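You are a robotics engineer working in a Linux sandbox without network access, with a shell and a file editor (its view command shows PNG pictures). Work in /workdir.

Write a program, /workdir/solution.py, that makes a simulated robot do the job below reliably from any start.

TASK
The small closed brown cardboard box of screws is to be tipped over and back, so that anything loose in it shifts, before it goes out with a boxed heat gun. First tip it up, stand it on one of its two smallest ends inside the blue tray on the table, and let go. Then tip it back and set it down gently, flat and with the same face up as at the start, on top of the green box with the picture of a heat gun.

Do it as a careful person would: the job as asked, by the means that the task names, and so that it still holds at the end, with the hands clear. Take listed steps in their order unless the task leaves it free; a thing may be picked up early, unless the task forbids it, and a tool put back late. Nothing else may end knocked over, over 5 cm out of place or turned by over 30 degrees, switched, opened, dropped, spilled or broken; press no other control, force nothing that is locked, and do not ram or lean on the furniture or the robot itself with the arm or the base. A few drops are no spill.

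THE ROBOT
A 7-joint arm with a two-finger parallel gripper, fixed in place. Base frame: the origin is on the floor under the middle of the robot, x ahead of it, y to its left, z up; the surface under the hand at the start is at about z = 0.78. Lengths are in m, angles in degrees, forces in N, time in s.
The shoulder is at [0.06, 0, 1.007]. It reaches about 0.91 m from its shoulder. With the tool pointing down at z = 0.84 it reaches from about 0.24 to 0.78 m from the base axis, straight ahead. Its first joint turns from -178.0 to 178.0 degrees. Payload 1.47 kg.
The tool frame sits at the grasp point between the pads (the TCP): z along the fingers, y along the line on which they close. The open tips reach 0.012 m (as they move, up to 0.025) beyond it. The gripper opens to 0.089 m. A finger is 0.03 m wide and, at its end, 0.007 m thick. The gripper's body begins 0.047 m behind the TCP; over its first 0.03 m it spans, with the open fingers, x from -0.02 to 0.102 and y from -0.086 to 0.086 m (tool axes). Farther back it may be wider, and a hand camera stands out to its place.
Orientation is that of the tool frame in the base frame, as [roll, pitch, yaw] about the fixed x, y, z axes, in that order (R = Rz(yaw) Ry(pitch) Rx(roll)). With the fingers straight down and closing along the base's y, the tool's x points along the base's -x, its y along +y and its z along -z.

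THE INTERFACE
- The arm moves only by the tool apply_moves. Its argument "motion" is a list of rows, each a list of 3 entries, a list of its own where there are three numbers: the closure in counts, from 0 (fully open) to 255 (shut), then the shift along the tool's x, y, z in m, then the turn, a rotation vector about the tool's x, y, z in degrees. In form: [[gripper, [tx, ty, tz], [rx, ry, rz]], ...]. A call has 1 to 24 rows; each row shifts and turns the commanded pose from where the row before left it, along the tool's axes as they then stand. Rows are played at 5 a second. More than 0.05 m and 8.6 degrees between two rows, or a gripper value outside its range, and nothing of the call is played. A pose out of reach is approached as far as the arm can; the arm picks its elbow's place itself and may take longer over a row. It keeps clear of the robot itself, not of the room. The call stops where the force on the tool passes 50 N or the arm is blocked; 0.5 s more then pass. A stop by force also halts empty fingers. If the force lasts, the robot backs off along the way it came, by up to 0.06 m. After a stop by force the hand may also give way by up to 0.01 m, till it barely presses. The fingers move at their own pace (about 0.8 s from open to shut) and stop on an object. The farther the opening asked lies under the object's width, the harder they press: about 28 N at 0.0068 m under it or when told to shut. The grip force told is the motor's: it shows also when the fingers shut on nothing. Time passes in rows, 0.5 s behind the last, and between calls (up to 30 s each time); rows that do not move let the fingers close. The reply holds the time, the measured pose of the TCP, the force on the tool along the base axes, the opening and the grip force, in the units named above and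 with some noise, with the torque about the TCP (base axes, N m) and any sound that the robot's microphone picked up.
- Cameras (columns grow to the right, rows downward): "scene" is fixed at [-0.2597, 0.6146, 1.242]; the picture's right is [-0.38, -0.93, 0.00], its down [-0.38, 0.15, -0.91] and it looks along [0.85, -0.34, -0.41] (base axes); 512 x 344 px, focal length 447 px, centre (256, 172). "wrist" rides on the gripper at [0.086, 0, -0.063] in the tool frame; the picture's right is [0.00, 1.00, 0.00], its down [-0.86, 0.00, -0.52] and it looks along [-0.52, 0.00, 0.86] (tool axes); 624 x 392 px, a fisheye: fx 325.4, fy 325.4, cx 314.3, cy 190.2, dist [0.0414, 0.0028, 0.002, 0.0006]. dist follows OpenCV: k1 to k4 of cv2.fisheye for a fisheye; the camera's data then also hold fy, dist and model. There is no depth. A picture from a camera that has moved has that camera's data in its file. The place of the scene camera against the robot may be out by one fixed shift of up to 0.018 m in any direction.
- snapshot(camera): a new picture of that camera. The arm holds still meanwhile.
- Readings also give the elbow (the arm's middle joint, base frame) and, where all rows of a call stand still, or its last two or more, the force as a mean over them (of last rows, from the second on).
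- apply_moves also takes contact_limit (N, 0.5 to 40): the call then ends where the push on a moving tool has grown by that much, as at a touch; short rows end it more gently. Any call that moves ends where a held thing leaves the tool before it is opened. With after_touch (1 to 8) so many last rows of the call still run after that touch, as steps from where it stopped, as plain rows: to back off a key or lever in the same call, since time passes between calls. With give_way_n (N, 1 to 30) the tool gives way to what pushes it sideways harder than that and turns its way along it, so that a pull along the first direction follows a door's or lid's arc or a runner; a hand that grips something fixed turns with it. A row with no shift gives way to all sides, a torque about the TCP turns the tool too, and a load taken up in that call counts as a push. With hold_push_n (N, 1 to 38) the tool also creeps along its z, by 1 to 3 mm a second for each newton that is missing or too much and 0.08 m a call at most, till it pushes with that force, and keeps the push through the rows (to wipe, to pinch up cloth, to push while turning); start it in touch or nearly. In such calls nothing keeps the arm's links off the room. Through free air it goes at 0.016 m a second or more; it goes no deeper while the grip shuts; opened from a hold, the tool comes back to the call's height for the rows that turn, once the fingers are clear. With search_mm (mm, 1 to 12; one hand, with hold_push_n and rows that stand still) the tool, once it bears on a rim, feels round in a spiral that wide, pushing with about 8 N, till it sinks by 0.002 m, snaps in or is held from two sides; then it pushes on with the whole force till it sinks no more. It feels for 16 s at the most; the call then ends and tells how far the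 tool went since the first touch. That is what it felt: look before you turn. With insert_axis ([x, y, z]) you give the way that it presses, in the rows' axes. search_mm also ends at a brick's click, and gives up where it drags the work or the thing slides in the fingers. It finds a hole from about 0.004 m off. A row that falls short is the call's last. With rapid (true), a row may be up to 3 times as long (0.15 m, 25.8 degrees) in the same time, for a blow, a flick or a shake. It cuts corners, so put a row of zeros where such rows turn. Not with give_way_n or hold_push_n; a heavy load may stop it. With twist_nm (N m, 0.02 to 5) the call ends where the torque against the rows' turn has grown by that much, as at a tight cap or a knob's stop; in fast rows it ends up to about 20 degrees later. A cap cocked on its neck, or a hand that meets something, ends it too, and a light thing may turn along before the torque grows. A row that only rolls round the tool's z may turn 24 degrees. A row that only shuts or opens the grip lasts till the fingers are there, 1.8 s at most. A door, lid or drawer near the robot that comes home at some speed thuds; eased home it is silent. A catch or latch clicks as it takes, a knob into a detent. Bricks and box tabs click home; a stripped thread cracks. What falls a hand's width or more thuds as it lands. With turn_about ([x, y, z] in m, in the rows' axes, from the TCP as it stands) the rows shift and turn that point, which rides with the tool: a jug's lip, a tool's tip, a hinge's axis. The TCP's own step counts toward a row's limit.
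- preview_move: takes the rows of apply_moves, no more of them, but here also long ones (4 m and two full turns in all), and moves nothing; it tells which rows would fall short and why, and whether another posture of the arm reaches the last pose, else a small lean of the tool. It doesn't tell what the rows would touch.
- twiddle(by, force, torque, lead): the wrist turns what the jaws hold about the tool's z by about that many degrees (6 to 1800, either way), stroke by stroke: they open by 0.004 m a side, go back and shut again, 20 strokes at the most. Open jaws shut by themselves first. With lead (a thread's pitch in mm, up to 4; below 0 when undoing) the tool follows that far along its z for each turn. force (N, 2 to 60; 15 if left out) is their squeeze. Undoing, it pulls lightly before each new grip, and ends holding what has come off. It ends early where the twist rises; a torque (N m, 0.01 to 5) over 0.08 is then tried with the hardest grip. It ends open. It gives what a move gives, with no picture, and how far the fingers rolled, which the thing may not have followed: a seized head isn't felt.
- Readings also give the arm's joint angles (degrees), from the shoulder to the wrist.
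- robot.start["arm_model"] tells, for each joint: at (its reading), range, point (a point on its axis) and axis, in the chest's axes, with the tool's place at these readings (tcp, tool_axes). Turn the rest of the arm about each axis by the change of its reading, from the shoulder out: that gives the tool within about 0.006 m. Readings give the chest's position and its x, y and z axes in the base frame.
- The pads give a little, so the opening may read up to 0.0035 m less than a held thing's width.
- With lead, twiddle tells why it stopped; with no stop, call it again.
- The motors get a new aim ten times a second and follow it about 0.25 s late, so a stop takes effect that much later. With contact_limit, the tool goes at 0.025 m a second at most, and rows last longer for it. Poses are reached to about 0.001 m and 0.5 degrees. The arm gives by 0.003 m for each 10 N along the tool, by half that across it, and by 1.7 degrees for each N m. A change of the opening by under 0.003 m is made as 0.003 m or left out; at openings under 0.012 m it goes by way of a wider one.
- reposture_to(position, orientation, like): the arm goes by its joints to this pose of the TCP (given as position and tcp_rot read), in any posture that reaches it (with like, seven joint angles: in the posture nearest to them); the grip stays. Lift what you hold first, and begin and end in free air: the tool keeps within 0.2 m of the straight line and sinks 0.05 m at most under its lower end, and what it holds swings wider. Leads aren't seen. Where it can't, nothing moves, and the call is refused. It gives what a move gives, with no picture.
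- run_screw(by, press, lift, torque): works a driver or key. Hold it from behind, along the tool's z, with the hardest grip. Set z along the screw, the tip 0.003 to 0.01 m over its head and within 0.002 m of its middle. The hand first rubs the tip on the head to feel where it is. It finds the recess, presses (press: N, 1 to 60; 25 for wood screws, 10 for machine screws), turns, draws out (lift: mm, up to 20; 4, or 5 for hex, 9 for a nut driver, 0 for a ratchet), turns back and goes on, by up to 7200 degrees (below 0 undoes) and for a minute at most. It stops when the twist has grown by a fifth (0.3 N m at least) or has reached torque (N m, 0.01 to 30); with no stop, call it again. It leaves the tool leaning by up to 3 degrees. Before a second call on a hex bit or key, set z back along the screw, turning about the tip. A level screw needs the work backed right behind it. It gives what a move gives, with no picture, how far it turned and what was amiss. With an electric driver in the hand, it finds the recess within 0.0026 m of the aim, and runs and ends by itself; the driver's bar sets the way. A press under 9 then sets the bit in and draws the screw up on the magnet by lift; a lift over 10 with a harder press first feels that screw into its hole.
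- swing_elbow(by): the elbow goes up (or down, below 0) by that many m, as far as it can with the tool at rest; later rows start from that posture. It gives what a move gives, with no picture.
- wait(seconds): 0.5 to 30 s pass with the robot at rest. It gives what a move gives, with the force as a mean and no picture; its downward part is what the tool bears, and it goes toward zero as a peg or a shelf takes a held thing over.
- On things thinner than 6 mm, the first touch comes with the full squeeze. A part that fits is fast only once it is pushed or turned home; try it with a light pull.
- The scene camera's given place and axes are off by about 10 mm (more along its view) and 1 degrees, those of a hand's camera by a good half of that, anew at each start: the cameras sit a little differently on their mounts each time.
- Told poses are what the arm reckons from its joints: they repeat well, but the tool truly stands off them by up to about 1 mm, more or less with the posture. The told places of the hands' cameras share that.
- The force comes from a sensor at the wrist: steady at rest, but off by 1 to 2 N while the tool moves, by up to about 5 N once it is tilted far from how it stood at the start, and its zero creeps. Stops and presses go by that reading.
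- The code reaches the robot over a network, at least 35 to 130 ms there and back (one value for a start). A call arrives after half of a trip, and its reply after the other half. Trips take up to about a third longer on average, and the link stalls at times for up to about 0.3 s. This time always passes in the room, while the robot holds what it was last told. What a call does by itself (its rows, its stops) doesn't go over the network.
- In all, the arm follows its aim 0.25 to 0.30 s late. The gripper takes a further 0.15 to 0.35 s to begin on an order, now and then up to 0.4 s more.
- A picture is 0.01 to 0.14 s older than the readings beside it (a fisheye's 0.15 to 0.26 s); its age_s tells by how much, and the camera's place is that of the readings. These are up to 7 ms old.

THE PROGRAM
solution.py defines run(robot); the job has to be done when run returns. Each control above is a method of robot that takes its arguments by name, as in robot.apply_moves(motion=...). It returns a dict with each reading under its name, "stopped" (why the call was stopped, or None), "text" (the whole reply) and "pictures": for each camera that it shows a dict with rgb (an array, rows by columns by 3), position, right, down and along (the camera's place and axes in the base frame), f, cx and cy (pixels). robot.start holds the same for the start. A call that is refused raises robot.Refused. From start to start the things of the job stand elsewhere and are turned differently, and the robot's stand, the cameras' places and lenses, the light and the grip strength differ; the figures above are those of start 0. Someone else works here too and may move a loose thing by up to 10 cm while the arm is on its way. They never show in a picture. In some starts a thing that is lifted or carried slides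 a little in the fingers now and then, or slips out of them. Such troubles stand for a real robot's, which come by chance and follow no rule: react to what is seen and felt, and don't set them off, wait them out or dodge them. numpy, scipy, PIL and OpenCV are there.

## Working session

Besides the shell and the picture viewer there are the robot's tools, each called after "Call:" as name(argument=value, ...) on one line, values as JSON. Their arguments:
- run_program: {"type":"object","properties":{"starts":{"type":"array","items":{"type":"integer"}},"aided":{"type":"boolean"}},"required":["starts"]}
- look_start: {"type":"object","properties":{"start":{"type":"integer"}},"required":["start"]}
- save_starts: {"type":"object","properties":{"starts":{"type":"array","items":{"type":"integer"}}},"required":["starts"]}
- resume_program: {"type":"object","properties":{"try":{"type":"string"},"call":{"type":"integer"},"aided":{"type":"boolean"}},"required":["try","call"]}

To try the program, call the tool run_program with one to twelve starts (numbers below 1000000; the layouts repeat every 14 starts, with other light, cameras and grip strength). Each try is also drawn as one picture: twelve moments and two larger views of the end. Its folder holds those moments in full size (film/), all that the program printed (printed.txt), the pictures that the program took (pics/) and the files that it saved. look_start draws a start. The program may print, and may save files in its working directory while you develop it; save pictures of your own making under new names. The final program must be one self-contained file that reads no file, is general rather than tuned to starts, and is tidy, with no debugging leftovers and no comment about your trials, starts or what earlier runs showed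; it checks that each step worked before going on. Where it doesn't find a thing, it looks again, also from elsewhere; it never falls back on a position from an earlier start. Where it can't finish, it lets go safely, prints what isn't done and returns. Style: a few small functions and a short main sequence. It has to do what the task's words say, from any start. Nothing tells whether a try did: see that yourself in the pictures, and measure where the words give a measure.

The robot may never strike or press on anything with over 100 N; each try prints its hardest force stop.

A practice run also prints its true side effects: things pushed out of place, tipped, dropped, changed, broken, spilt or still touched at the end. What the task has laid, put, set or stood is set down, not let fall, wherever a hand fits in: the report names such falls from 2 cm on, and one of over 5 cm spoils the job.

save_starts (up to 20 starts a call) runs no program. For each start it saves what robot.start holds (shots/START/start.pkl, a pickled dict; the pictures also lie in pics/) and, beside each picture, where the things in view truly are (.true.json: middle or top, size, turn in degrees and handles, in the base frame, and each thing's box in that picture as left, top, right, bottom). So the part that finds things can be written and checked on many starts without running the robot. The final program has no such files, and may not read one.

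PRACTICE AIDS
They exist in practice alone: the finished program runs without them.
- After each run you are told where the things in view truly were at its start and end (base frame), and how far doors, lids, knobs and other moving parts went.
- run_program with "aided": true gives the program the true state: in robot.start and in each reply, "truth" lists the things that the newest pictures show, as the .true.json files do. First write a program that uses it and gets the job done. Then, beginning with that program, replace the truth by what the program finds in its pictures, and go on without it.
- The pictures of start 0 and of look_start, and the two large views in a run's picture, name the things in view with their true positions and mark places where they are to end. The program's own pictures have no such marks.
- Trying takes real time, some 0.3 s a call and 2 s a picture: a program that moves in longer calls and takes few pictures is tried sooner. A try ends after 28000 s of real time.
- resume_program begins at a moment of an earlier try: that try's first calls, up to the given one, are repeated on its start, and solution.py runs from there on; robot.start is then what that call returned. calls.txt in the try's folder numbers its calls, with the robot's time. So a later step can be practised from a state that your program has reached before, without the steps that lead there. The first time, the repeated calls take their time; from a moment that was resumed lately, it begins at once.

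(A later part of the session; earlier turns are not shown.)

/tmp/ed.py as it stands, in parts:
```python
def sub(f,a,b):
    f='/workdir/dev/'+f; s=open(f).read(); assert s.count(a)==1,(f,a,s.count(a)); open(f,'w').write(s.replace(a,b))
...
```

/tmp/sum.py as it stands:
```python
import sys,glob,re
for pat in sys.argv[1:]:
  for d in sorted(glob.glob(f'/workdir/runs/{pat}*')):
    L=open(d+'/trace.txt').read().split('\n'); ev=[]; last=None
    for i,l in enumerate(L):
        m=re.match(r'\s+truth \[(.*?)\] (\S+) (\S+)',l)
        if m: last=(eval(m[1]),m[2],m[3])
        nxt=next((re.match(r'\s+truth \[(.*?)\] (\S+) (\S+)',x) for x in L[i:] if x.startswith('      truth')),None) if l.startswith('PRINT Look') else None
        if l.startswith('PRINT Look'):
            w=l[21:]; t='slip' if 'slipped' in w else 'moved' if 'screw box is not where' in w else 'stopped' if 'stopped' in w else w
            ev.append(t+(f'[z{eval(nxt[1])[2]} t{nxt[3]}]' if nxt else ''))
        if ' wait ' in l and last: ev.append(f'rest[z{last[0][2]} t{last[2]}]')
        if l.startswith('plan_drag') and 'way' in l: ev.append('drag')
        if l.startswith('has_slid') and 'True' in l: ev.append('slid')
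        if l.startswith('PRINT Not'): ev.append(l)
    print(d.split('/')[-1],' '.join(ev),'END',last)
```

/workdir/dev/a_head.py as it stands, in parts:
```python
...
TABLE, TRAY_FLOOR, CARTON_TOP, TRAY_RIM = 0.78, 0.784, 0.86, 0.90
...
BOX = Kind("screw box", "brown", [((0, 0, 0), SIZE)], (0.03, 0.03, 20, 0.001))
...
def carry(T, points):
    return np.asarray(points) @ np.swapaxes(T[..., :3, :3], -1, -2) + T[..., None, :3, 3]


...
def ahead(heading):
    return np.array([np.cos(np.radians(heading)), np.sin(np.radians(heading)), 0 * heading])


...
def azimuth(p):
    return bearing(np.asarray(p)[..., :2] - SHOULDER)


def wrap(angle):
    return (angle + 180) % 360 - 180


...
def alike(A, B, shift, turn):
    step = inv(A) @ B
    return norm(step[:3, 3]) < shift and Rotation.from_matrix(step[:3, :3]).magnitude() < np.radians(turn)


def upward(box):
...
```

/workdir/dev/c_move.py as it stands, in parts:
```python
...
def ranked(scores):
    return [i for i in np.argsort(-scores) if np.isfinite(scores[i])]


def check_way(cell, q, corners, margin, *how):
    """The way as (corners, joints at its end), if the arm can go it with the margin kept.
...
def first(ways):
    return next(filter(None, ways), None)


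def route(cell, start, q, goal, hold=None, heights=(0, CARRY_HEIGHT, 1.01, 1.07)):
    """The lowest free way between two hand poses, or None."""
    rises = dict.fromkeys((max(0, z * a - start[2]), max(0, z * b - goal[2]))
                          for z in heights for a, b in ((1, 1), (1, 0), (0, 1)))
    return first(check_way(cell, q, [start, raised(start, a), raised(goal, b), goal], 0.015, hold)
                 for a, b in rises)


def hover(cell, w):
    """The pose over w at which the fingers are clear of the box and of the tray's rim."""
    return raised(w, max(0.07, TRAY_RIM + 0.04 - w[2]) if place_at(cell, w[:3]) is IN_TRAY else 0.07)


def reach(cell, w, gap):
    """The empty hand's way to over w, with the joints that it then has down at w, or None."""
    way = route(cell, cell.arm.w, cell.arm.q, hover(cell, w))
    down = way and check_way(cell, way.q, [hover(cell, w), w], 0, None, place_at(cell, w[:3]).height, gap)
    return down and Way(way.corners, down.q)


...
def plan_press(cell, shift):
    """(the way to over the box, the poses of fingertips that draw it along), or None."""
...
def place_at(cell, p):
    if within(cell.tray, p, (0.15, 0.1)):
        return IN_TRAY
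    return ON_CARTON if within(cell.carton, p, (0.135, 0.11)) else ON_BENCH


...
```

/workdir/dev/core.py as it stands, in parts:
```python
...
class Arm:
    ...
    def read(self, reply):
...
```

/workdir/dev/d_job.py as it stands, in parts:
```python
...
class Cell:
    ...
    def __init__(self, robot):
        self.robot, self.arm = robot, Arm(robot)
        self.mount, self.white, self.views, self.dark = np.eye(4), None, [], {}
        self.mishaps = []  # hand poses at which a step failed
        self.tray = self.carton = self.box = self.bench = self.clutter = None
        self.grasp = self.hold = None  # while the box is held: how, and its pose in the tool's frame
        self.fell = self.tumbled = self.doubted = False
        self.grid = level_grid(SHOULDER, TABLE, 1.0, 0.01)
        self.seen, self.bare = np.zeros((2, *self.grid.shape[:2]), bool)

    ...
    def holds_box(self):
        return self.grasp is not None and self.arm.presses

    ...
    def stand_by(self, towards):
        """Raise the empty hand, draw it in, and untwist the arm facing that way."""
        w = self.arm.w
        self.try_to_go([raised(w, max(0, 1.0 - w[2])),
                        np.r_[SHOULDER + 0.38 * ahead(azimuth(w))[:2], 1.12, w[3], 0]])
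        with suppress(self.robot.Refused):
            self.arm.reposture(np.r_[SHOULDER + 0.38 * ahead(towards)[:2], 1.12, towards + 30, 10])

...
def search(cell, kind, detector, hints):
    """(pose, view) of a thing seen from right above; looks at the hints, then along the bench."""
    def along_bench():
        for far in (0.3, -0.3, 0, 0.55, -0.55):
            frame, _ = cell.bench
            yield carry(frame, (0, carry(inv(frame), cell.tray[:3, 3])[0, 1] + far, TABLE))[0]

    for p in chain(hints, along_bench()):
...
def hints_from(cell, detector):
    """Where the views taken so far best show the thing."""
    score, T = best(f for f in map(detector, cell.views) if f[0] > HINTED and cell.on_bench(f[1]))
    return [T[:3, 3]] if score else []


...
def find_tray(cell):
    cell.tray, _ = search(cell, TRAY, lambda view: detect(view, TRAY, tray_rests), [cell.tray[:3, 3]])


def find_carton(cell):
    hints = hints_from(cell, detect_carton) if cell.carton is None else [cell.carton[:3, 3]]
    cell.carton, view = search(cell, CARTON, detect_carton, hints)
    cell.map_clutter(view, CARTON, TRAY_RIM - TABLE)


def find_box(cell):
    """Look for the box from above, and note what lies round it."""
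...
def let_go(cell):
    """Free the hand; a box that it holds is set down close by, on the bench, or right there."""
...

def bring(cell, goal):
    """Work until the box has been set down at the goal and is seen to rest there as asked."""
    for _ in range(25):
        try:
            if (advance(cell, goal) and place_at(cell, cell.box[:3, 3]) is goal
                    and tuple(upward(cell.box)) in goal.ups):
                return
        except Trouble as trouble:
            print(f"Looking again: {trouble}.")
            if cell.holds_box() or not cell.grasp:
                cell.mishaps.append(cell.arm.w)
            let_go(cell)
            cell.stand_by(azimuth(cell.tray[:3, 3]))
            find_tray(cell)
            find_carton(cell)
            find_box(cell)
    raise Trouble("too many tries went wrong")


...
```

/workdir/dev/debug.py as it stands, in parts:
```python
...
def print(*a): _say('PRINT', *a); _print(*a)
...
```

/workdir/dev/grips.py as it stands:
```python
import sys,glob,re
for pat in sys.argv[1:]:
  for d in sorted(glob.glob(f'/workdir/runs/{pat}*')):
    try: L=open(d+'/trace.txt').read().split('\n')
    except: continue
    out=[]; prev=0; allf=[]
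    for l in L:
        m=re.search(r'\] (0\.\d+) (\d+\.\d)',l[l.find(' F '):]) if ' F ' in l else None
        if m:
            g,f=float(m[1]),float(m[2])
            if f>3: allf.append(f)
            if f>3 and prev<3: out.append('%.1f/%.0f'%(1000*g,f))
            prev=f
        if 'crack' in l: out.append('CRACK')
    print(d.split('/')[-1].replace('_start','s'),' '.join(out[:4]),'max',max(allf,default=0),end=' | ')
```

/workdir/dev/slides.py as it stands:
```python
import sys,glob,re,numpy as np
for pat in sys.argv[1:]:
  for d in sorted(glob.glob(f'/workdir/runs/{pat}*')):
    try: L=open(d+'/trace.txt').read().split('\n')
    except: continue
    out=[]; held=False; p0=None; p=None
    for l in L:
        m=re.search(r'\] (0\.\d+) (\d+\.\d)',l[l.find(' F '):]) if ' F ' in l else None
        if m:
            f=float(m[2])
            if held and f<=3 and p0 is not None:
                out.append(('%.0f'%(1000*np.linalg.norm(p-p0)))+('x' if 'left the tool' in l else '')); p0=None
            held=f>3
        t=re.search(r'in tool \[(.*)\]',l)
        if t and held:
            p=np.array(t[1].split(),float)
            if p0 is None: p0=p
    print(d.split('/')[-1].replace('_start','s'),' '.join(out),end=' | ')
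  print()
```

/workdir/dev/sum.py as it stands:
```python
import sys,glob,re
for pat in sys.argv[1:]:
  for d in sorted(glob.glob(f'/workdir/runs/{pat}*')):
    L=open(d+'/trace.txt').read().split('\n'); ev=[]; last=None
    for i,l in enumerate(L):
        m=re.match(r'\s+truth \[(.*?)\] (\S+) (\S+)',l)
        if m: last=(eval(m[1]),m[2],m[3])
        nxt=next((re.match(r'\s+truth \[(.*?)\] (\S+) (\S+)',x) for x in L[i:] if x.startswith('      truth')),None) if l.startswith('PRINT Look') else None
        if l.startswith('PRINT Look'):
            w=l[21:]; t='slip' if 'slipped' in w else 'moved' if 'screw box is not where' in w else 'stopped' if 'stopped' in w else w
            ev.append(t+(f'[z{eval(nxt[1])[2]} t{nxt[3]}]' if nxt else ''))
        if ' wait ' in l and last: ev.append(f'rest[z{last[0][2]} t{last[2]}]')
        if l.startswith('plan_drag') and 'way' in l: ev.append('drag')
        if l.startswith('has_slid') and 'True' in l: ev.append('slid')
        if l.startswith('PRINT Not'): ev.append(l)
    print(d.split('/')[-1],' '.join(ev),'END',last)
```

Call:
run_program(starts=[138,139,140,141,142,143,144,145,146,147,148,149], aided=true)

```text
start 138: the program ran to its end; ended at 172 s after 77 calls; force stops 0; side effects: none; picture: runs/025_start138/film.png
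truly, at the start (base frame, m): small screw box middle [0.239, 0.615, 0.797], turned 57.0 degrees; sample heat gun box middle [0.578, 0.177, 0.82], turned 44.0 degrees; parts tray middle [0.392, 0.443, 0.84], turned -44.0 degrees
truly, at the end (base frame, m): small screw box middle [0.555, 0.172, 0.877], turned 79.0 degrees; sample heat gun box middle [0.578, 0.177, 0.82], turned 44.0 degrees; parts tray middle [0.392, 0.443, 0.84], turned -44.0 degrees; parts tray middle [0.816, 0.019, 0.84], turned -43.0 degrees
truly, parts that move: heat gun switch slides from 0 (shut) to 16 (open) mm: 0 at the start, 0 to 0 on the way, 0 at the end
Looking again: the screw box is not where it was.
Done: the screw box stood on end in the tray and now lies on the heat gun box.

start 139: the program ran to its end; ended at 106 s after 49 calls; force stops 0; side effects: none; picture: runs/025_start139/film.png
truly, at the start (base frame, m): small screw box middle [0.197, 0.554, 0.797], turned -66.0 degrees; parts tray top [0.342, 0.371, 0.784], turned -151.0 degrees; sample heat gun box middle [0.568, 0.196, 0.82], turned -135.0 degrees; parts tray middle [0.342, 0.371, 0.84], turned -151.0 degrees
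truly, at the end (base frame, m): small screw box middle [0.57, 0.195, 0.877], turned -99.0 degrees; sample heat gun box middle [0.568, 0.196, 0.82], turned -135.0 degrees; parts tray middle [0.342, 0.371, 0.84], turned -151.0 degrees; parts tray middle [0.78, -0.016, 0.84], turned -43.0 degrees
truly, parts that move: heat gun switch slides from 0 (shut) to 16 (open) mm: 0 at the start, 0 to 0 on the way, 0 at the end
Done: the screw box stood on end in the tray and now lies on the heat gun box.

start 140: the program ran to its end; ended at 102 s after 49 calls; force stops 0; side effects: none; picture: runs/025_start140/film.png
truly, at the start (base frame, m): small screw box middle [0.291, 0.565, 0.797], turned 61.0 degrees; parts tray top [0.455, 0.348, 0.784], turned -152.0 degrees; sample heat gun box middle [0.66, 0.123, 0.82], turned 56.0 degrees; parts tray middle [0.455, 0.348, 0.84], turned -152.0 degrees
truly, at the end (base frame, m): small screw box middle [0.659, 0.122, 0.877], turned -49.0 degrees; sample heat gun box middle [0.66, 0.123, 0.82], turned 56.0 degrees; parts tray middle [0.455, 0.348, 0.84], turned -152.0 degrees; parts tray middle [0.868, -0.104, 0.84], turned -43.0 degrees
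Done: the screw box stood on end in the tray and now lies on the heat gun box.

start 141: the program ran to its end; ended at 135 s after 62 calls; force stops 0; side effects: none; picture: runs/025_start141/film.png
truly, at the start (base frame, m): small screw box middle [0.378, 0.542, 0.797], turned 6.0 degrees; sample heat gun box middle [0.75, 0.014, 0.82], turned -135.0 degrees; parts tray middle [0.47, 0.264, 0.84], turned -99.0 degrees
truly, at the end (base frame, m): small screw box middle [0.752, 0.021, 0.877], turned -59.0 degrees; sample heat gun box middle [0.75, 0.014, 0.82], turned -135.0 degrees; parts tray middle [0.962, -0.198, 0.84], turned -43.0 degrees; parts tray middle [0.47, 0.264, 0.84], turned -99.0 degrees
Looking again: the screw box is not where it was.
Done: the screw box stood on end in the tray and now lies on the heat gun box.

start 142: the program ran to its end; ended at 104 s after 49 calls; force stops 0; side effects: none; picture: runs/025_start142/film.png
truly, at the start (base frame, m): small screw box middle [0.211, 0.414, 0.797], turned -77.0 degrees; parts tray top [0.442, 0.203, 0.784], turned 60.0 degrees; sample heat gun box middle [0.605, -0.01, 0.82], turned 43.0 degrees; parts tray middle [0.442, 0.203, 0.84], turned 60.0 degrees
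truly, at the end (base frame, m): small screw box middle [0.607, -0.01, 0.877], turned -166.0 degrees; sample heat gun box middle [0.605, -0.01, 0.82], turned 43.0 degrees; parts tray middle [0.442, 0.203, 0.84], turned 60.0 degrees; parts tray middle [0.879, -0.186, 0.84], turned -43.0 degrees
Done: the screw box stood on end in the tray and now lies on the heat gun box.

start 143: the program ran to its end; ended at 107 s after 49 calls; force stops 0; side effects: none; picture: runs/025_start143/film.png
truly, at the start (base frame, m): small screw box middle [0.246, 0.533, 0.797], turned 57.0 degrees; parts tray top [0.481, 0.39, 0.784], turned 22.0 degrees; sample heat gun box middle [0.695, 0.2, 0.82], turned -135.0 degrees; parts tray middle [0.481, 0.39, 0.84], turned 22.0 degrees
truly, at the end (base frame, m): small screw box middle [0.696, 0.202, 0.877], turned 77.0 degrees; sample heat gun box middle [0.695, 0.2, 0.82], turned -135.0 degrees; parts tray middle [0.481, 0.39, 0.84], turned 22.0 degrees; parts tray middle [0.907, -0.012, 0.84], turned -43.0 degrees
truly, parts that move: heat gun switch slides from 0 (shut) to 16 (open) mm: 0 at the start, 0 to 0 on the way, 0 at the end
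Done: the screw box stood on end in the tray and now lies on the heat gun box.

start 144: the program ran to its end; ended at 99 s after 47 calls; force stops 0; side effects: none; picture: runs/025_start144/film.png
truly, at the start (base frame, m): small screw box middle [0.133, 0.561, 0.797], turned -37.0 degrees; parts tray top [0.327, 0.463, 0.784], turned -129.0 degrees; sample heat gun box middle [0.549, 0.215, 0.82], turned -135.0 degrees; parts tray middle [0.327, 0.463, 0.84], turned -129.0 degrees
truly, at the end (base frame, m): small screw box middle [0.552, 0.218, 0.877], turned -96.0 degrees; sample heat gun box middle [0.549, 0.215, 0.82], turned -135.0 degrees; parts tray middle [0.327, 0.463, 0.84], turned -129.0 degrees; parts tray middle [0.761, 0.003, 0.84], turned -43.0 degrees
truly, parts that move: heat gun switch slides from 0 (shut) to 16 (open) mm: 0 at the start, 0 to 0 on the way, 0 at the end
Done: the screw box stood on end in the tray and now lies on the heat gun box.

start 145: the program ran to its end; ended at 178 s after 85 calls; force stops 0; side effects: none; picture: runs/025_start145/film.png
truly, at the start (base frame, m): small screw box middle [0.207, 0.47, 0.797], turned 178.0 degrees; parts tray top [0.395, 0.26, 0.784], turned -97.0 degrees; sample heat gun box middle [0.675, -0.009, 0.82], turned -140.0 degrees; parts tray middle [0.395, 0.26, 0.84], turned -97.0 degrees
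truly, at the end (base frame, m): small screw box middle [0.662, -0.021, 0.877], turned 134.0 degrees; parts tray top [0.395, 0.26, 0.784], turned -97.0 degrees; sample heat gun box middle [0.675, -0.009, 0.82], turned -140.0 degrees; parts tray middle [0.892, -0.199, 0.84], turned -43.0 degrees; parts tray middle [0.395, 0.26, 0.84], turned -97.0 degrees
truly, parts that move: heat gun switch slides from 0 (shut) to 16 (open) mm: 0 at the start, 0 to 0 on the way, 0 at the end
Looking again: the screw box is not where it was.
Done: the screw box stood on end in the tray and now lies on the heat gun box.

start 146: the program ran to its end; ended at 175 s after 83 calls; force stops 0; side effects: none; picture: runs/025_start146/film.png
truly, at the start (base frame, m): small screw box middle [0.126, 0.694, 0.797], turned -135.0 degrees; sample heat gun box middle [0.529, 0.306, 0.82], turned -135.0 degrees; parts tray middle [0.741, 0.093, 0.84], turned -43.0 degrees
truly, at the end (base frame, m): small screw box middle [0.52, 0.319, 0.877], turned 153.0 degrees; parts tray top [0.352, 0.547, 0.784], turned -61.0 degrees; sample heat gun box middle [0.529, 0.306, 0.82], turned -135.0 degrees; parts tray middle [0.352, 0.547, 0.84], turned -61.0 degrees; parts tray middle [0.741, 0.093, 0.84], turned -43.0 degrees
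truly, parts that move: heat gun switch slides from 0 (shut) to 16 (open) mm: 0 at the start, 0 to 0 on the way, 0 at the end
Done: the screw box stood on end in the tray and now lies on the heat gun box.

start 147: the program ran to its end; ended at 367 s after 162 calls; force stops 0; side effects: none; picture: runs/025_start147/film.png
truly, at the start (base frame, m): small screw box middle [0.088, 0.591, 0.797], turned -135.0 degrees; parts tray top [0.228, 0.414, 0.784], turned -107.0 degrees; sample heat gun box middle [0.491, 0.202, 0.82], turned -135.0 degrees; parts tray middle [0.228, 0.414, 0.84], turned -107.0 degrees
truly, at the end (base frame, m): small screw box middle [0.494, 0.205, 0.877], turned -140.0 degrees; sample heat gun box middle [0.491, 0.202, 0.82], turned -135.0 degrees; parts tray middle [0.228, 0.414, 0.84], turned -107.0 degrees; parts tray middle [0.703, -0.01, 0.84], turned -43.0 degrees
truly, parts that move: heat gun switch slides from 0 (shut) to 16 (open) mm: 0 at the start, 0 to 0 on the way, 0 at the end
Looking again: the screw box is not where it was.
Looking again: the screw box slipped out of the fingers.
Looking again: the screw box slipped out of the fingers.
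Looking again: the screw box slipped out of the fingers.
Looking again: the screw box slipped out of the fingers.
Done: the screw box stood on end in the tray and now lies on the heat gun box.
It fell on the way, so which face is up was judged from how it rolled.

start 148: the program ran to its end; ended at 103 s after 47 calls; force stops 0; side effects: none; picture: runs/025_start148/film.png
truly, at the start (base frame, m): small screw box middle [0.144, 0.499, 0.797], turned -71.0 degrees; sample heat gun box middle [0.562, 0.067, 0.82], turned -135.0 degrees; parts tray middle [0.416, 0.327, 0.84], turned -39.0 degrees; parts tray middle [0.774, -0.145, 0.84], turned -43.0 degrees
truly, at the end (base frame, m): small screw box middle [0.559, 0.044, 0.877], turned -112.0 degrees; sample heat gun box middle [0.562, 0.067, 0.82], turned -135.0 degrees; parts tray middle [0.416, 0.327, 0.84], turned -39.0 degrees; parts tray middle [0.774, -0.145, 0.84], turned -43.0 degrees
truly, parts that move: heat gun switch slides from 0 (shut) to 16 (open) mm: 0 at the start, 0 to 0 on the way, 0 at the end
Done: the screw box stood on end in the tray and now lies on the heat gun box.

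start 149: the program ran to its end; ended at 135 s after 62 calls; force stops 0; side effects: none; picture: runs/025_start149/film.png
truly, at the start (base frame, m): small screw box middle [0.228, 0.438, 0.797], turned -137.0 degrees; parts tray top [0.543, 0.34, 0.784], turned -39.0 degrees; sample heat gun box middle [0.692, 0.072, 0.82], turned -135.0 degrees; parts tray middle [0.543, 0.34, 0.84], turned -39.0 degrees
truly, at the end (base frame, m): small screw box middle [0.694, 0.074, 0.877], turned 127.0 degrees; parts tray top [0.543, 0.34, 0.784], turned -39.0 degrees; sample heat gun box middle [0.692, 0.072, 0.82], turned -135.0 degrees; parts tray middle [0.904, -0.14, 0.84], turned -43.0 degrees; parts tray middle [0.543, 0.34, 0.84], turned -39.0 degrees
truly, parts that move: heat gun switch slides from 0 (shut) to 16 (open) mm: 0 at the start, 0 to 0 on the way, 0 at the end
Looking again: the screw box is not where it was.
Done: the screw box stood on end in the tray and now lies on the heat gun box.
```

```bash
cd /workdir/dev; python3 sum.py 025; python3 grips.py 025 ; echo; python3 slides.py 025
```

```text
025_start138 moved[z0.797 t0] rest[z0.797 t0] rest[z0.834 t90] rest[z0.877 t0] END ((0.555, 0.172, 0.877), '79.0', '0')
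025_start139 slid rest[z0.834 t90] rest[z0.877 t0] END ((0.57, 0.195, 0.877), '-99.0', '0')
025_start140 rest[z0.834 t90] rest[z0.877 t0] END ((0.659, 0.122, 0.877), '-49.0', '0')
025_start141 moved[z0.797 t0] rest[z0.834 t90] rest[z0.877 t0] END ((0.752, 0.021, 0.877), '-59.0', '0')
025_start142 rest[z0.834 t91] rest[z0.877 t0] END ((0.607, -0.01, 0.877), '-166.0', '0')
025_start143 rest[z0.834 t90] rest[z0.877 t0] END ((0.696, 0.202, 0.877), '77.0', '0')
025_start144 rest[z0.834 t90] rest[z0.877 t0] END ((0.552, 0.218, 0.877), '-96.0', '0')
025_start145 moved[z0.797 t0] rest[z0.797 t0] rest[z0.834 t90] rest[z0.877 t0] END ((0.662, -0.021, 0.877), '134.0', '0')
025_start146 drag drag rest[z0.797 t0] rest[z0.834 t90] rest[z0.877 t0] END ((0.52, 0.319, 0.877), '153.0', '0')
025_start147 moved[z0.797 t0] slip[z0.801 t0] rest[z0.801 t0] slip[z0.797 t0] slip[z0.801 t0] slid rest[z0.801 t0] slip[z0.801 t0] rest[z0.834 t90] rest[z0.877 t0] END ((0.494, 0.205, 0.877), '-140.0', '0')
025_start148 rest[z0.834 t90] rest[z0.877 t0] END ((0.559, 0.044, 0.877), '-112.0', '0')
025_start149 moved[z0.797 t0] rest[z0.834 t90] rest[z0.877 t0] END ((0.694, 0.074, 0.877), '127.0', '0')
025s138 68.9/12 68.9/12 68.9/13 max 13.5 | 025s139 68.8/13 69.2/13 max 13.4 | 025s140 69.3/11 69.3/11 max 11.1 | 025s141 68.8/13 68.8/13 max 13.3 | 025s142 68.8/13 68.8/13 max 13.4 | 025s143 69.3/11 69.3/11 max 11.3 | 025s144 69.1/12 69.1/13 max 13.2 | 025s145 68.8/16 68.8/16 69.2/17 max 17.2 | 025s146 68.4/15 68.8/15 68.8/13 max 15.6 | 025s147 68.3/16 68.9/16 68.9/15 68.9/15 max 16.5 | 025s148 68.7/18 68.7/17 max 17.8 | 025s149 68.7/17 69.2/17 max 17.3 | 
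025s138 0 0 1 | 025s139 21 1 | 025s140 0 1 | 025s141 1 1 | 025s142 1 4 | 025s143 1 1 | 025s144 0 0 | 025s145 1 1 1 | 025s146 9 18 2 | 025s147 4x 1 1x 2x 30 0x 2 4 | 025s148 1 1 | 025s149 1 1 | 
```

View /workdir/runs/025_start143/film.png

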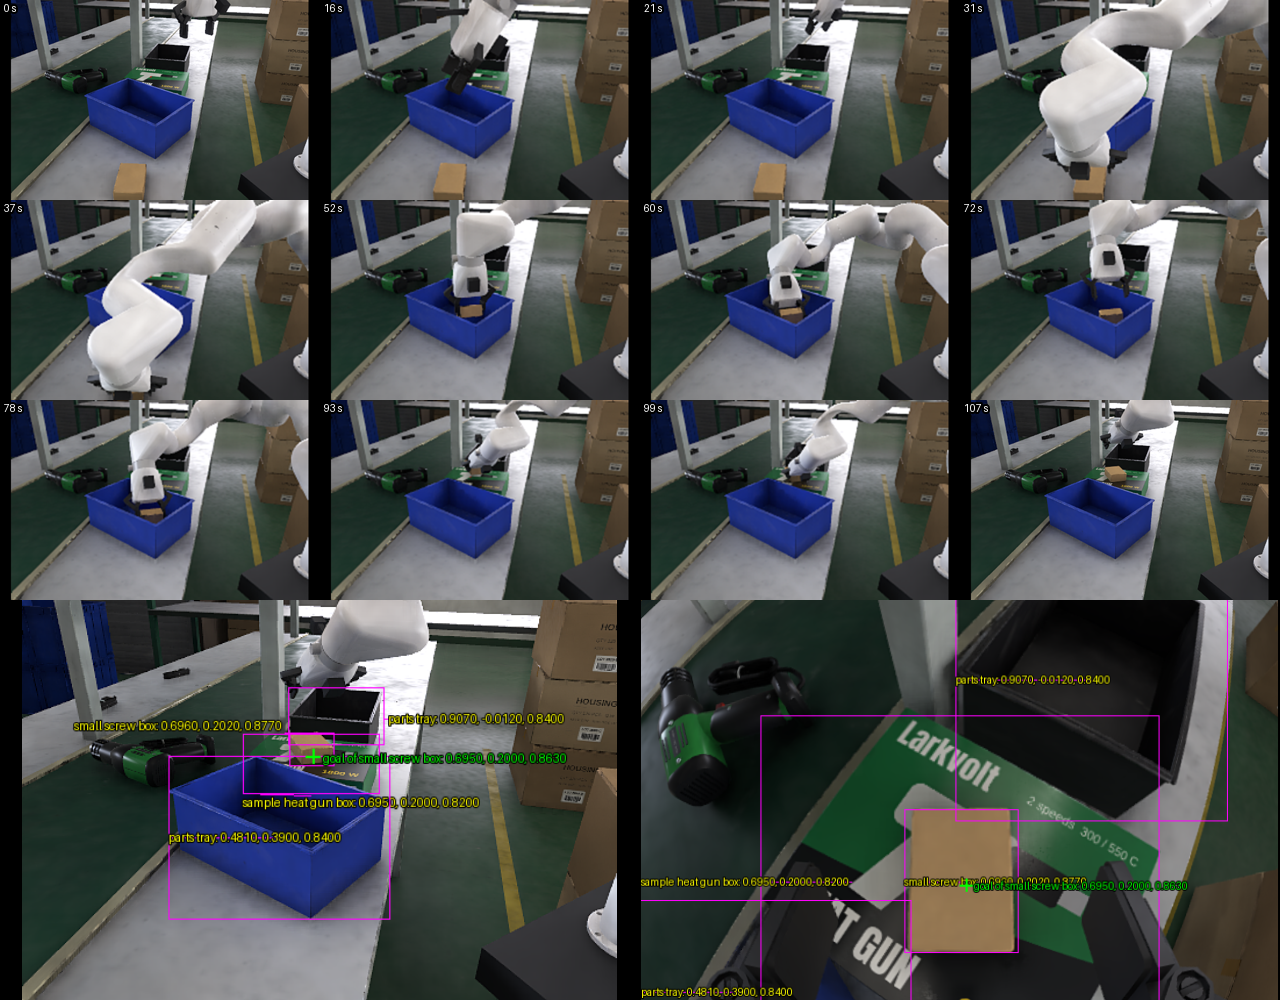

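```bash
cd /workdir/dev; awk 'length>104{print FILENAME": "FNR": "length": "$0}' a_head.py b_see.py c_move.py d_job.py; python3 -m pyflakes core.py 2>&1 | head; python3 - <<'E'
import ast,re
src=open('core.py').read(); t=ast.parse(src)
fs=[(n.end_lineno-n.lineno+1,n.name) for n in ast.walk(t) if isinstance(n,ast.FunctionDef)]
print(len(fs),sorted(fs)[::-1][:14])
for _,n in fs:
    if len(re.findall(r'\b'+n+r'\b',src))<2: print('unused',n)
for n in re.findall(r'\b[A-Z_]{3,}\b',src):
    if len(re.findall(r'\b'+n+r'\b',src))<2: print('unused const',n)
E
```

```text
a_head.py: 116: 106:     return norm(step[:3, 3]) < shift and Rotation.from_matrix(step[:3, :3]).magnitude() < np.radians(turn)
c_move.py: 123: 110:     mishaps = sum(np.exp(-norm(wrap(poses - w) / (0.06, 0.06, 1, 40, 20), axis=1) ** 2) for w in cell.mishaps)
c_move.py: 166: 106:     down = way and check_way(cell, way.q, [hover(cell, w), w], 0, None, place_at(cell, w[:3]).height, gap)
c_move.py: 300: 106:     shifts = np.array([far * ahead(a) for far, a in product((0.02, 0.04, 0.06, 0.08), range(0, 360, 20))])
c_move.py: 305: 107:     return first(plan_press(cell, shifts[i]) for i in ranked(np.where(astray < 0.02, scores, -np.inf))[:8])
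d_job.py: 196: 106:     box, view = search(cell, BOX, detector, hints_from(cell, detector) if last is None else [last[:3, 3]])
python3.13: No module named pyflakes
108 [(29, 'survey_tray'), (22, 'search'), (21, 'set_down'), (19, 'pick'), (19, '__init__'), (17, 'run'), (17, 'bring'), (16, 'has_slid'), (16, 'grasps'), (15, 'joints'), (15, 'follow'), (15, 'drag'), (15, 'distance'), (15, 'advance')]
unused run
unused const INTER_LINEAR
unused const TM_CCORR
unused const TCP
```

```bash
cd /workdir/dev; python3 - <<'E'
from ed import *
sub('a_head.py','''    step = inv(A) @ B
    return norm(step[:3, 3]) < shift and Rotation.from_matrix(step[:3, :3]).magnitude() < np.radians(turn)
''','''    step = inv(A) @ B
    angle = np.degrees(Rotation.from_matrix(step[:3, :3]).magnitude())
    return norm(step[:3, 3]) < shift and angle < turn
''')
sub('c_move.py','''    mishaps = sum(np.exp(-norm(wrap(poses - w) / (0.06, 0.06, 1, 40, 20), axis=1) ** 2) for w in cell.mishaps)
''','''    mishaps = sum(np.exp(-norm(wrap(poses - w) / (0.06, 0.06, 1, 40, 20), axis=1) ** 2)
                  for w in cell.mishaps)
''')
sub('c_move.py','''    way = route(cell, cell.arm.w, cell.arm.q, hover(cell, w))
    down = way and check_way(cell, way.q, [hover(cell, w), w], 0, None, place_at(cell, w[:3]).height, gap)
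''','''    over, ground = hover(cell, w), place_at(cell, w[:3]).height
    way = route(cell, cell.arm.w, cell.arm.q, over)
    down = way and check_way(cell, way.q, [over, w], 0, None, ground, gap)
''')
sub('c_move.py','''    shifts = np.array([far * ahead(a) for far, a in product((0.02, 0.04, 0.06, 0.08), range(0, 360, 20))])
''','''    shifts = np.array([far * ahead(a) for far in (0.02, 0.04, 0.06, 0.08) for a in range(0, 360, 20)])
''')
sub('c_move.py','''    return first(plan_press(cell, shifts[i]) for i in ranked(np.where(astray < 0.02, scores, -np.inf))[:8])
''','''    scores[astray >= 0.02] = -np.inf
    return first(plan_press(cell, shifts[i]) for i in ranked(scores)[:8])
''')
sub('d_job.py','''    box, view = search(cell, BOX, detector, hints_from(cell, detector) if last is None else [last[:3, 3]])
''','''    hints = hints_from(cell, detector) if last is None else [last[:3, 3]]
    box, view = search(cell, BOX, detector, hints)
''')
sub('d_job.py','''        for far in (0.3, -0.3, 0, 0.55, -0.55):
            frame, _ = cell.bench
            yield carry(frame, (0, carry(inv(frame), cell.tray[:3, 3])[0, 1] + far, TABLE))[0]
''','''        for across, far in product((0, -0.13, 0.13), (0.3, -0.3, 0, 0.55, -0.55)):
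            frame, _ = cell.bench
            yield carry(frame, (across, carry(inv(frame), cell.tray[:3, 3])[0, 1] + far, TABLE))[0]
''')
sub('d_job.py','''def bring(cell, goal):''','''def recover(cell):
    """After a step that failed, free the hand and find everything anew."""
    if cell.holds_box() or not cell.grasp:
        cell.mishaps.append(cell.arm.w)
    let_go(cell)
    cell.stand_by(azimuth(cell.tray[:3, 3]))
    find_tray(cell)
    find_carton(cell)
    find_box(cell)


def bring(cell, goal):''')
sub('d_job.py','''            if cell.holds_box() or not cell.grasp:
                cell.mishaps.append(cell.arm.w)
            let_go(cell)
            cell.stand_by(azimuth(cell.tray[:3, 3]))
            find_tray(cell)
            find_carton(cell)
            find_box(cell)
    raise''','''            recover(cell)
    raise''')
sub('d_job.py','''        self.mishaps = []  # hand poses at which a step failed
''','''        self.mishaps = []  # hand poses at which the arm was stopped or found no way on
''')
sub('d_job.py','''        self.fell = self.tumbled = self.doubted = False
''','''        self.fell = self.tumbled = False  # whether the box has just fallen, and whether it ever has
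        self.doubted = False  # whether a goal has already been looked for anew
''')
E
sh build.sh; export OMP_NUM_THREADS=1; python3 plan_test.py
```

```text
1111 dev/core.py
0 True 1.2s T(+38>-53 d0.30 z0.96 tw+86>+31 f25) T(-38>+53 d0.30 z0.96 tw+31>+31 f20)
1 True 6.7s R(+8>+7 d0.10 z0.83 tw+36>-27 f25) T(+52>-38 d0.32 z0.96 tw-28>-91 f25) T(-38>+52 d0.40 z0.96 tw-91>-31 f19)
2 True 2.3s T(+52>-38 d0.28 z0.96 tw-60>-107 f25) T(-38>+52 d0.31 z0.96 tw-107>-77 f20)
3 True 1.3s T(+30>-60 d0.21 z0.96 tw-106>-65 f25) T(-38>+52 d0.35 z0.96 tw-65>-31 f18)
4 True 1.9s T(+52>-38 d0.19 z0.96 tw-31>-48 f18) T(-30>+60 d0.33 z0.96 tw-48>-49 f22)
5 True 1.1s T(-30>+60 d0.24 z0.96 tw+15>+71 f22) T(-38>+52 d0.43 z0.96 tw-109>-31 f14)
6 True 4.7s R(+0>+0 d0.10 z0.83 tw+50>+29 f17) T(+52>-38 d0.37 z0.96 tw+31>+96 f25) T(-30>+60 d0.21 z0.96 tw+96>+30 f22)
7 True 5.2s R(-8>-7 d0.06 z0.83 tw+48>-29 f25) T(+52>-38 d0.21 z0.96 tw-30>-138 f25) T(-30>+60 d0.37 z0.96 tw-138>-78 f18)
8 True 1.3s T(+52>-38 d0.31 z0.96 tw-64>-46 f25) T(-30>+60 d0.32 z0.96 tw-46>-29 f22)
9 True 1.0s T(+45>-45 d0.26 z0.96 tw-119>-81 f25) T(-30>+60 d0.40 z0.96 tw-81>-45 f14)
10 True 1.4s T(+52>-38 d0.28 z0.96 tw-79>-33 f25) T(-38>+53 d0.37 z0.96 tw-33>-31 f18)
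11 True 4.5s R(+0>+0 d0.05 z0.83 tw+50>-29 f25) T(+30>-60 d0.26 z0.96 tw-30>-93 f25) T(-38>+52 d0.37 z0.96 tw-93>-46 f13)
12 True 6.1s R(-8>-7 d0.08 z0.83 tw+73>+152 f21) T(+52>-38 d0.28 z0.96 tw-30>-59 f25) T(-30>+60 d0.31 z0.96 tw-59>-32 f21)
13 True 1.6s T(+52>-38 d0.21 z0.96 tw-54>-61 f25) T(-30>+60 d0.31 z0.96 tw-61>-47 f22)
```

Call:
run_program(starts=[150,151,152,153,154,155,156,157,158,159,160,161], aided=true)

```text
start 150: the program ran to its end; ended at 106 s after 49 calls; force stops 0; side effects: none; picture: runs/026_start150/film.png
truly, at the start (base frame, m): small screw box middle [0.38, 0.548, 0.797], turned 73.0 degrees; parts tray top [0.433, 0.248, 0.784], turned -136.0 degrees; sample heat gun box middle [0.693, 0.035, 0.82], turned 48.0 degrees; parts tray middle [0.433, 0.248, 0.84], turned -136.0 degrees
truly, at the end (base frame, m): small screw box middle [0.694, 0.038, 0.877], turned 64.0 degrees; sample heat gun box middle [0.693, 0.035, 0.82], turned 48.0 degrees; parts tray middle [0.433, 0.248, 0.84], turned -136.0 degrees; parts tray middle [0.921, -0.158, 0.84], turned -43.0 degrees
Done: the screw box stood on end in the tray and now lies on the heat gun box.

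start 151: the program ran to its end; ended at 214 s after 99 calls; force stops 0; side effects: none; picture: runs/026_start151/film.png
truly, at the start (base frame, m): small screw box middle [0.125, 0.695, 0.797], turned -135.0 degrees; parts tray top [0.265, 0.477, 0.784], turned -51.0 degrees; sample heat gun box middle [0.528, 0.306, 0.82], turned -135.0 degrees; parts tray middle [0.74, 0.094, 0.84], turned -43.0 degrees; parts tray middle [0.265, 0.477, 0.84], turned -51.0 degrees
truly, at the end (base frame, m): small screw box middle [0.528, 0.305, 0.877], turned 93.0 degrees; sample heat gun box middle [0.528, 0.306, 0.82], turned -135.0 degrees; parts tray middle [0.265, 0.477, 0.84], turned -51.0 degrees; parts tray middle [0.74, 0.094, 0.84], turned -43.0 degrees
truly, parts that move: heat gun switch slides from 0 (shut) to 16 (open) mm: 0 at the start, 0 to 0 on the way, 0 at the end
Looking again: the arm was stopped on its way.
Looking again: the screw box was not found.
Done: the screw box stood on end in the tray and now lies on the heat gun box.

start 152: the program ran to its end; ended at 670 s after 293 calls; force stops 0; side effects: none; picture: runs/026_start152/film.png
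truly, at the start (base frame, m): small screw box middle [0.239, 0.615, 0.797], turned 57.0 degrees; sample heat gun box middle [0.578, 0.177, 0.82], turned 44.0 degrees; parts tray middle [0.392, 0.443, 0.84], turned -44.0 degrees
truly, at the end (base frame, m): small screw box middle [0.554, 0.175, 0.877], turned 79.0 degrees; sample heat gun box middle [0.578, 0.177, 0.82], turned 44.0 degrees; parts tray middle [0.391, 0.443, 0.84], turned -44.0 degrees; parts tray middle [0.816, 0.019, 0.84], turned -43.0 degrees
truly, parts that move: heat gun switch slides from 0 (shut) to 16 (open) mm: 0 at the start, 0 to 0 on the way, 0 at the end
Looking again: the screw box slipped out of the fingers.
Looking again: the screw box slipped out of the fingers.
Looking again: the screw box slipped out of the fingers.
Looking again: the screw box slipped out of the fingers.
Looking again: the screw box slipped out of the fingers.
Looking again: the screw box slipped out of the fingers.
Looking again: the screw box slipped out of the fingers.
Done: the screw box stood on end in the tray and now lies on the heat gun box.
It fell on the way, so which face is up was judged from how it rolled.

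start 153: the program ran to its end; ended at 192 s after 86 calls; force stops 0; side effects: none; picture: runs/026_start153/film.png
truly, at the start (base frame, m): small screw box middle [0.196, 0.554, 0.797], turned -66.0 degrees; parts tray top [0.341, 0.371, 0.784], turned -151.0 degrees; sample heat gun box middle [0.568, 0.196, 0.82], turned -135.0 degrees; parts tray middle [0.341, 0.371, 0.84], turned -151.0 degrees
truly, at the end (base frame, m): small screw box middle [0.571, 0.198, 0.877], turned -69.0 degrees; sample heat gun box middle [0.568, 0.196, 0.82], turned -135.0 degrees; parts tray middle [0.341, 0.371, 0.84], turned -151.0 degrees; parts tray middle [0.78, -0.016, 0.84], turned -43.0 degrees
truly, parts that move: heat gun switch slides from 0 (shut) to 16 (open) mm: 0 at the start, 0 to 0 on the way, 0 at the end
Looking again: the screw box slipped out of the fingers.
Done: the screw box stood on end in the tray and now lies on the heat gun box.
It fell on the way, so which face is up was judged from how it rolled.

start 154: the program ran to its end; ended at 102 s after 49 calls; force stops 0; side effects: none; picture: runs/026_start154/film.png
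truly, at the start (base frame, m): small screw box middle [0.291, 0.565, 0.797], turned 61.0 degrees; parts tray top [0.455, 0.348, 0.784], turned -152.0 degrees; sample heat gun box middle [0.66, 0.123, 0.82], turned 56.0 degrees; parts tray middle [0.455, 0.348, 0.84], turned -152.0 degrees
truly, at the end (base frame, m): small screw box middle [0.656, 0.124, 0.877], turned -48.0 degrees; sample heat gun box middle [0.66, 0.123, 0.82], turned 56.0 degrees; parts tray middle [0.455, 0.348, 0.84], turned -152.0 degrees; parts tray middle [0.868, -0.104, 0.84], turned -43.0 degrees
Done: the screw box stood on end in the tray and now lies on the heat gun box.

start 155: the program ran to its end; ended at 133 s after 64 calls; force stops 0; side effects: none; picture: runs/026_start155/film.png
truly, at the start (base frame, m): small screw box middle [0.378, 0.542, 0.797], turned 6.0 degrees; sample heat gun box middle [0.75, 0.014, 0.82], turned -135.0 degrees; parts tray middle [0.47, 0.264, 0.84], turned -99.0 degrees
truly, at the end (base frame, m): small screw box middle [0.75, 0.014, 0.877], turned -59.0 degrees; sample heat gun box middle [0.75, 0.014, 0.82], turned -135.0 degrees; parts tray middle [0.962, -0.198, 0.84], turned -43.0 degrees; parts tray middle [0.47, 0.264, 0.84], turned -99.0 degrees
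Looking again: the screw box is not where it was.
Done: the screw box stood on end in the tray and now lies on the heat gun box.

start 156: the program ran to its end; ended at 109 s after 51 calls; force stops 0; side effects: none; picture: runs/026_start156/film.png
truly, at the start (base frame, m): small screw box middle [0.211, 0.414, 0.797], turned -77.0 degrees; sample heat gun box middle [0.605, -0.01, 0.82], turned 43.0 degrees; parts tray middle [0.442, 0.203, 0.84], turned 60.0 degrees
truly, at the end (base frame, m): small screw box middle [0.617, -0.023, 0.877], turned -166.0 degrees; sample heat gun box middle [0.605, -0.01, 0.82], turned 43.0 degrees; parts tray middle [0.442, 0.203, 0.84], turned 60.0 degrees; parts tray middle [0.879, -0.186, 0.84], turned -43.0 degrees
Done: the screw box stood on end in the tray and now lies on the heat gun box.

start 157: the program ran to its end; ended at 110 s after 49 calls; force stops 0; side effects: none; picture: runs/026_start157/film.png
truly, at the start (base frame, m): small screw box middle [0.246, 0.533, 0.797], turned 57.0 degrees; parts tray top [0.481, 0.39, 0.784], turned 22.0 degrees; sample heat gun box middle [0.695, 0.2, 0.82], turned -135.0 degrees; parts tray middle [0.481, 0.39, 0.84], turned 22.0 degrees
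truly, at the end (base frame, m): small screw box middle [0.697, 0.201, 0.877], turned 78.0 degrees; sample heat gun box middle [0.695, 0.2, 0.82], turned -135.0 degrees; parts tray middle [0.481, 0.39, 0.84], turned 22.0 degrees; parts tray middle [0.907, -0.012, 0.84], turned -43.0 degrees
truly, parts that move: heat gun switch slides from 0 (shut) to 16 (open) mm: 0 at the start, 0 to 0 on the way, 0 at the end
Done: the screw box stood on end in the tray and now lies on the heat gun box.

start 158: the program ran to its end; ended at 409 s after 185 calls; force stops 0; side effects: none; picture: runs/026_start158/film.png
truly, at the start (base frame, m): small screw box middle [0.133, 0.561, 0.797], turned -37.0 degrees; parts tray top [0.327, 0.463, 0.784], turned -129.0 degrees; sample heat gun box middle [0.549, 0.215, 0.82], turned -135.0 degrees; parts tray middle [0.327, 0.463, 0.84], turned -129.0 degrees
truly, at the end (base frame, m): small screw box middle [0.526, 0.212, 0.877], turned 143.0 degrees; sample heat gun box middle [0.549, 0.215, 0.82], turned -135.0 degrees; parts tray middle [0.761, 0.003, 0.84], turned -43.0 degrees; parts tray middle [0.328, 0.463, 0.84], turned -129.0 degrees
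truly, parts that move: heat gun switch slides from 0 (shut) to 16 (open) mm: 0 at the start, 0 to 0 on the way, 0 at the end
Looking again: the screw box is not where it was.
Looking again: the screw box slipped out of the fingers.
Looking again: the screw box slipped out of the fingers.
Looking again: the screw box slipped out of the fingers.
Looking again: the screw box slipped out of the fingers.
Done: the screw box stood on end in the tray and now lies on the heat gun box.
It fell on the way, so which face is up was judged from how it rolled.

start 159: the program ran to its end; ended at 487 s after 227 calls; force stops 0; side effects: none; picture: runs/026_start159/film.png
truly, at the start (base frame, m): small screw box middle [0.207, 0.47, 0.797], turned 178.0 degrees; parts tray top [0.395, 0.26, 0.784], turned -97.0 degrees; sample heat gun box middle [0.675, -0.009, 0.82], turned -140.0 degrees; parts tray middle [0.395, 0.26, 0.84], turned -97.0 degrees
truly, at the end (base frame, m): small screw box middle [0.658, -0.006, 0.877], turned -90.0 degrees; sample heat gun box middle [0.675, -0.009, 0.82], turned -140.0 degrees; parts tray middle [0.892, -0.199, 0.84], turned -43.0 degrees; parts tray middle [0.396, 0.261, 0.84], turned -97.0 degrees
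truly, parts that move: heat gun switch slides from 0 (shut) to 16 (open) mm: 0 at the start, 0 to 0 on the way, 0 at the end
Looking again: the screw box slipped out of the fingers.
Looking again: the screw box slipped out of the fingers.
Looking again: the screw box slipped out of the fingers.
Looking again: the screw box slipped out of the fingers.
Looking again: the screw box slipped out of the fingers.
Looking again: the screw box slipped out of the fingers.
Looking again: the screw box slipped out of the fingers.
Done: the screw box stood on end in the tray and now lies on the heat gun box.
It fell on the way, so which face is up was judged from how it rolled.

start 160: the program ran to its end; ended at 602 s after 268 calls; force stops 0; side effects: none; picture: runs/026_start160/film.png
truly, at the start (base frame, m): small screw box middle [0.126, 0.694, 0.797], turned -135.0 degrees; sample heat gun box middle [0.529, 0.306, 0.82], turned -135.0 degrees; parts tray middle [0.352, 0.547, 0.84], turned -61.0 degrees
truly, at the end (base frame, m): small screw box middle [0.519, 0.313, 0.877], turned 153.0 degrees; parts tray top [0.352, 0.547, 0.784], turned -61.0 degrees; sample heat gun box middle [0.529, 0.306, 0.82], turned -135.0 degrees; parts tray middle [0.352, 0.547, 0.84], turned -61.0 degrees; parts tray middle [0.741, 0.093, 0.84], turned -43.0 degrees
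truly, parts that move: heat gun switch slides from 0 (shut) to 16 (open) mm: 0 at the start, 0 to 0 on the way, 0 at the end
Looking again: the screw box slipped out of the fingers.
Looking again: the screw box slipped out of the fingers.
Looking again: the screw box slipped out of the fingers.
Looking again: the screw box slipped out of the fingers.
Looking again: the screw box slipped out of the fingers.
Looking again: the screw box slipped out of the fingers.
Looking again: the screw box slipped out of the fingers.
Looking again: the screw box slipped out of the fingers.
Looking again: the screw box slipped out of the fingers.
Done: the screw box stood on end in the tray and now lies on the heat gun box.
It fell on the way, so which face is up was judged from how it rolled.

start 161: the program ran to its end; ended at 182 s after 83 calls; force stops 0; side effects: none; picture: runs/026_start161/film.png
truly, at the start (base frame, m): small screw box middle [0.088, 0.591, 0.797], turned -135.0 degrees; parts tray top [0.228, 0.414, 0.784], turned -107.0 degrees; sample heat gun box middle [0.491, 0.202, 0.82], turned -135.0 degrees; parts tray middle [0.228, 0.414, 0.84], turned -107.0 degrees
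truly, at the end (base frame, m): small screw box middle [0.491, 0.199, 0.877], turned -65.0 degrees; sample heat gun box middle [0.491, 0.202, 0.82], turned -135.0 degrees; parts tray middle [0.703, -0.01, 0.84], turned -43.0 degrees; parts tray middle [0.228, 0.414, 0.84], turned -107.0 degrees
truly, parts that move: heat gun switch slides from 0 (shut) to 16 (open) mm: 0 at the start, 0 to 0 on the way, 0 at the end
Looking again: the screw box slipped out of the fingers.
Done: the screw box stood on end in the tray and now lies on the heat gun box.
It fell on the way, so which face is up was judged from how it rolled.
```

```bash
cd /workdir/dev; python3 sum.py 026; python3 grips.py 026 ; echo; python3 slides.py 026
```

```text
026_start150 rest[z0.834 t90] rest[z0.877 t0] END ((0.694, 0.038, 0.877), '64.0', '0')
026_start151 stopped[z0.797 t0] drag the screw box was not found.[z0.797 t0] rest[z0.797 t0] rest[z0.834 t90] rest[z0.877 t0] END ((0.528, 0.305, 0.877), '93.0', '0')
026_start152 slip[z0.797 t0] slip[z0.801 t180] rest[z0.801 t180] rest[z0.834 t90] rest[z0.834 t90] slip[z0.801 t180] drag rest[z0.801 t180] slip[z0.802 t180] rest[z0.797 t180] slip[z0.801 t180] slip[z0.801 t180] slip[z0.801 t180] rest[z0.834 t90] slid rest[z0.834 t90] rest[z0.877 t0] END ((0.554, 0.175, 0.877), '79.0', '0')
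026_start153 rest[z0.834 t90] slip[z0.801 t0] drag drag rest[z0.877 t0] END ((0.571, 0.198, 0.877), '-69.0', '0')
026_start154 rest[z0.834 t90] rest[z0.877 t0] END ((0.656, 0.124, 0.877), '-48.0', '0')
026_start155 moved[z0.797 t0] rest[z0.834 t90] rest[z0.877 t0] END ((0.75, 0.014, 0.877), '-59.0', '0')
026_start156 rest[z0.834 t90] rest[z0.877 t0] END ((0.617, -0.023, 0.877), '-166.0', '0')
026_start157 rest[z0.834 t90] rest[z0.877 t0] END ((0.697, 0.201, 0.877), '78.0', '0')
026_start158 moved[z0.797 t0] drag rest[z0.834 t90] slip[z0.819 t90] slid rest[z0.819 t90] slip[z0.819 t90] slip[z0.815 t90] slip[z0.819 t90] rest[z0.834 t90] rest[z0.877 t0] END ((0.526, 0.212, 0.877), '143.0', '0')
026_start159 slip[z0.797 t0] slip[z0.797 t0] rest[z0.834 t90] slip[z0.801 t0] slip[z0.801 t0] slip[z0.801 t180] drag rest[z0.801 t180] rest[z0.834 t90] slip[z0.801 t0] drag slip[z0.801 t0] slid rest[z0.877 t0] END ((0.658, -0.006, 0.877), '-90.0', '0')
026_start160 rest[z0.797 t0] slip[z0.801 t0] slip[z0.801 t0] rest[z0.801 t0] slip[z0.797 t0] slip[z0.801 t0] rest[z0.801 t0] rest[z0.801 t0] slip[z0.801 t0] slip[z0.801 t0] slip[z0.801 t0] slip[z0.801 t0] slip[z0.801 t0] rest[z0.834 t90] rest[z0.877 t0] END ((0.519, 0.313, 0.877), '153.0', '0')
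026_start161 rest[z0.797 t0] rest[z0.834 t90] slip[z0.801 t0] rest[z0.877 t0] END ((0.491, 0.199, 0.877), '-65.0', '0')
026s150 69.3/11 69.3/11 max 11.3 | 026s151 68.7/12 68.7/12 68.7/13 max 13.4 | 026s152 68.5/17 68.8/15 68.8/17 68.8/16 max 17.7 | 026s153 68.9/15 69.2/14 68.9/14 max 15.5 | 026s154 68.4/16 68.4/16 max 16.7 | 026s155 68.4/15 68.9/15 max 16.2 | 026s156 68.7/16 68.7/16 max 17.0 | 026s157 68.8/14 69.1/13 max 13.6 | 026s158 68.8/16 68.4/15 34.5/16 34.5/16 max 16.4 | 026s159 70.0/13 70.0/13 70.0/16 69.3/13 max 15.7 | 026s160 69.4/15 68.7/15 68.7/15 68.7/15 max 15.9 | 026s161 68.9/12 68.9/11 69.3/11 69.3/10 max 11.8 | 
026s150 1 1 | 026s151 1 1 1 | 026s152 1x 4x 2 2 0 1x 1 1x 4 1x 2x 0x 4 4 4 | 026s153 3 10 | 026s154 1 1 | 026s155 3 0 | 026s156 1 1 | 026s157 1 1 | 026s158 2 1x 15 0x 9x 2x 2 4 | 026s159 0x 0x 1 3x 0x 1x 1 2 2x 23 | 026s160 1 1x 4x 2 4x 1x 0 6 0x 0x 0x 0x 0x 6 4 | 026s161 1 7 1x 2 | 
```

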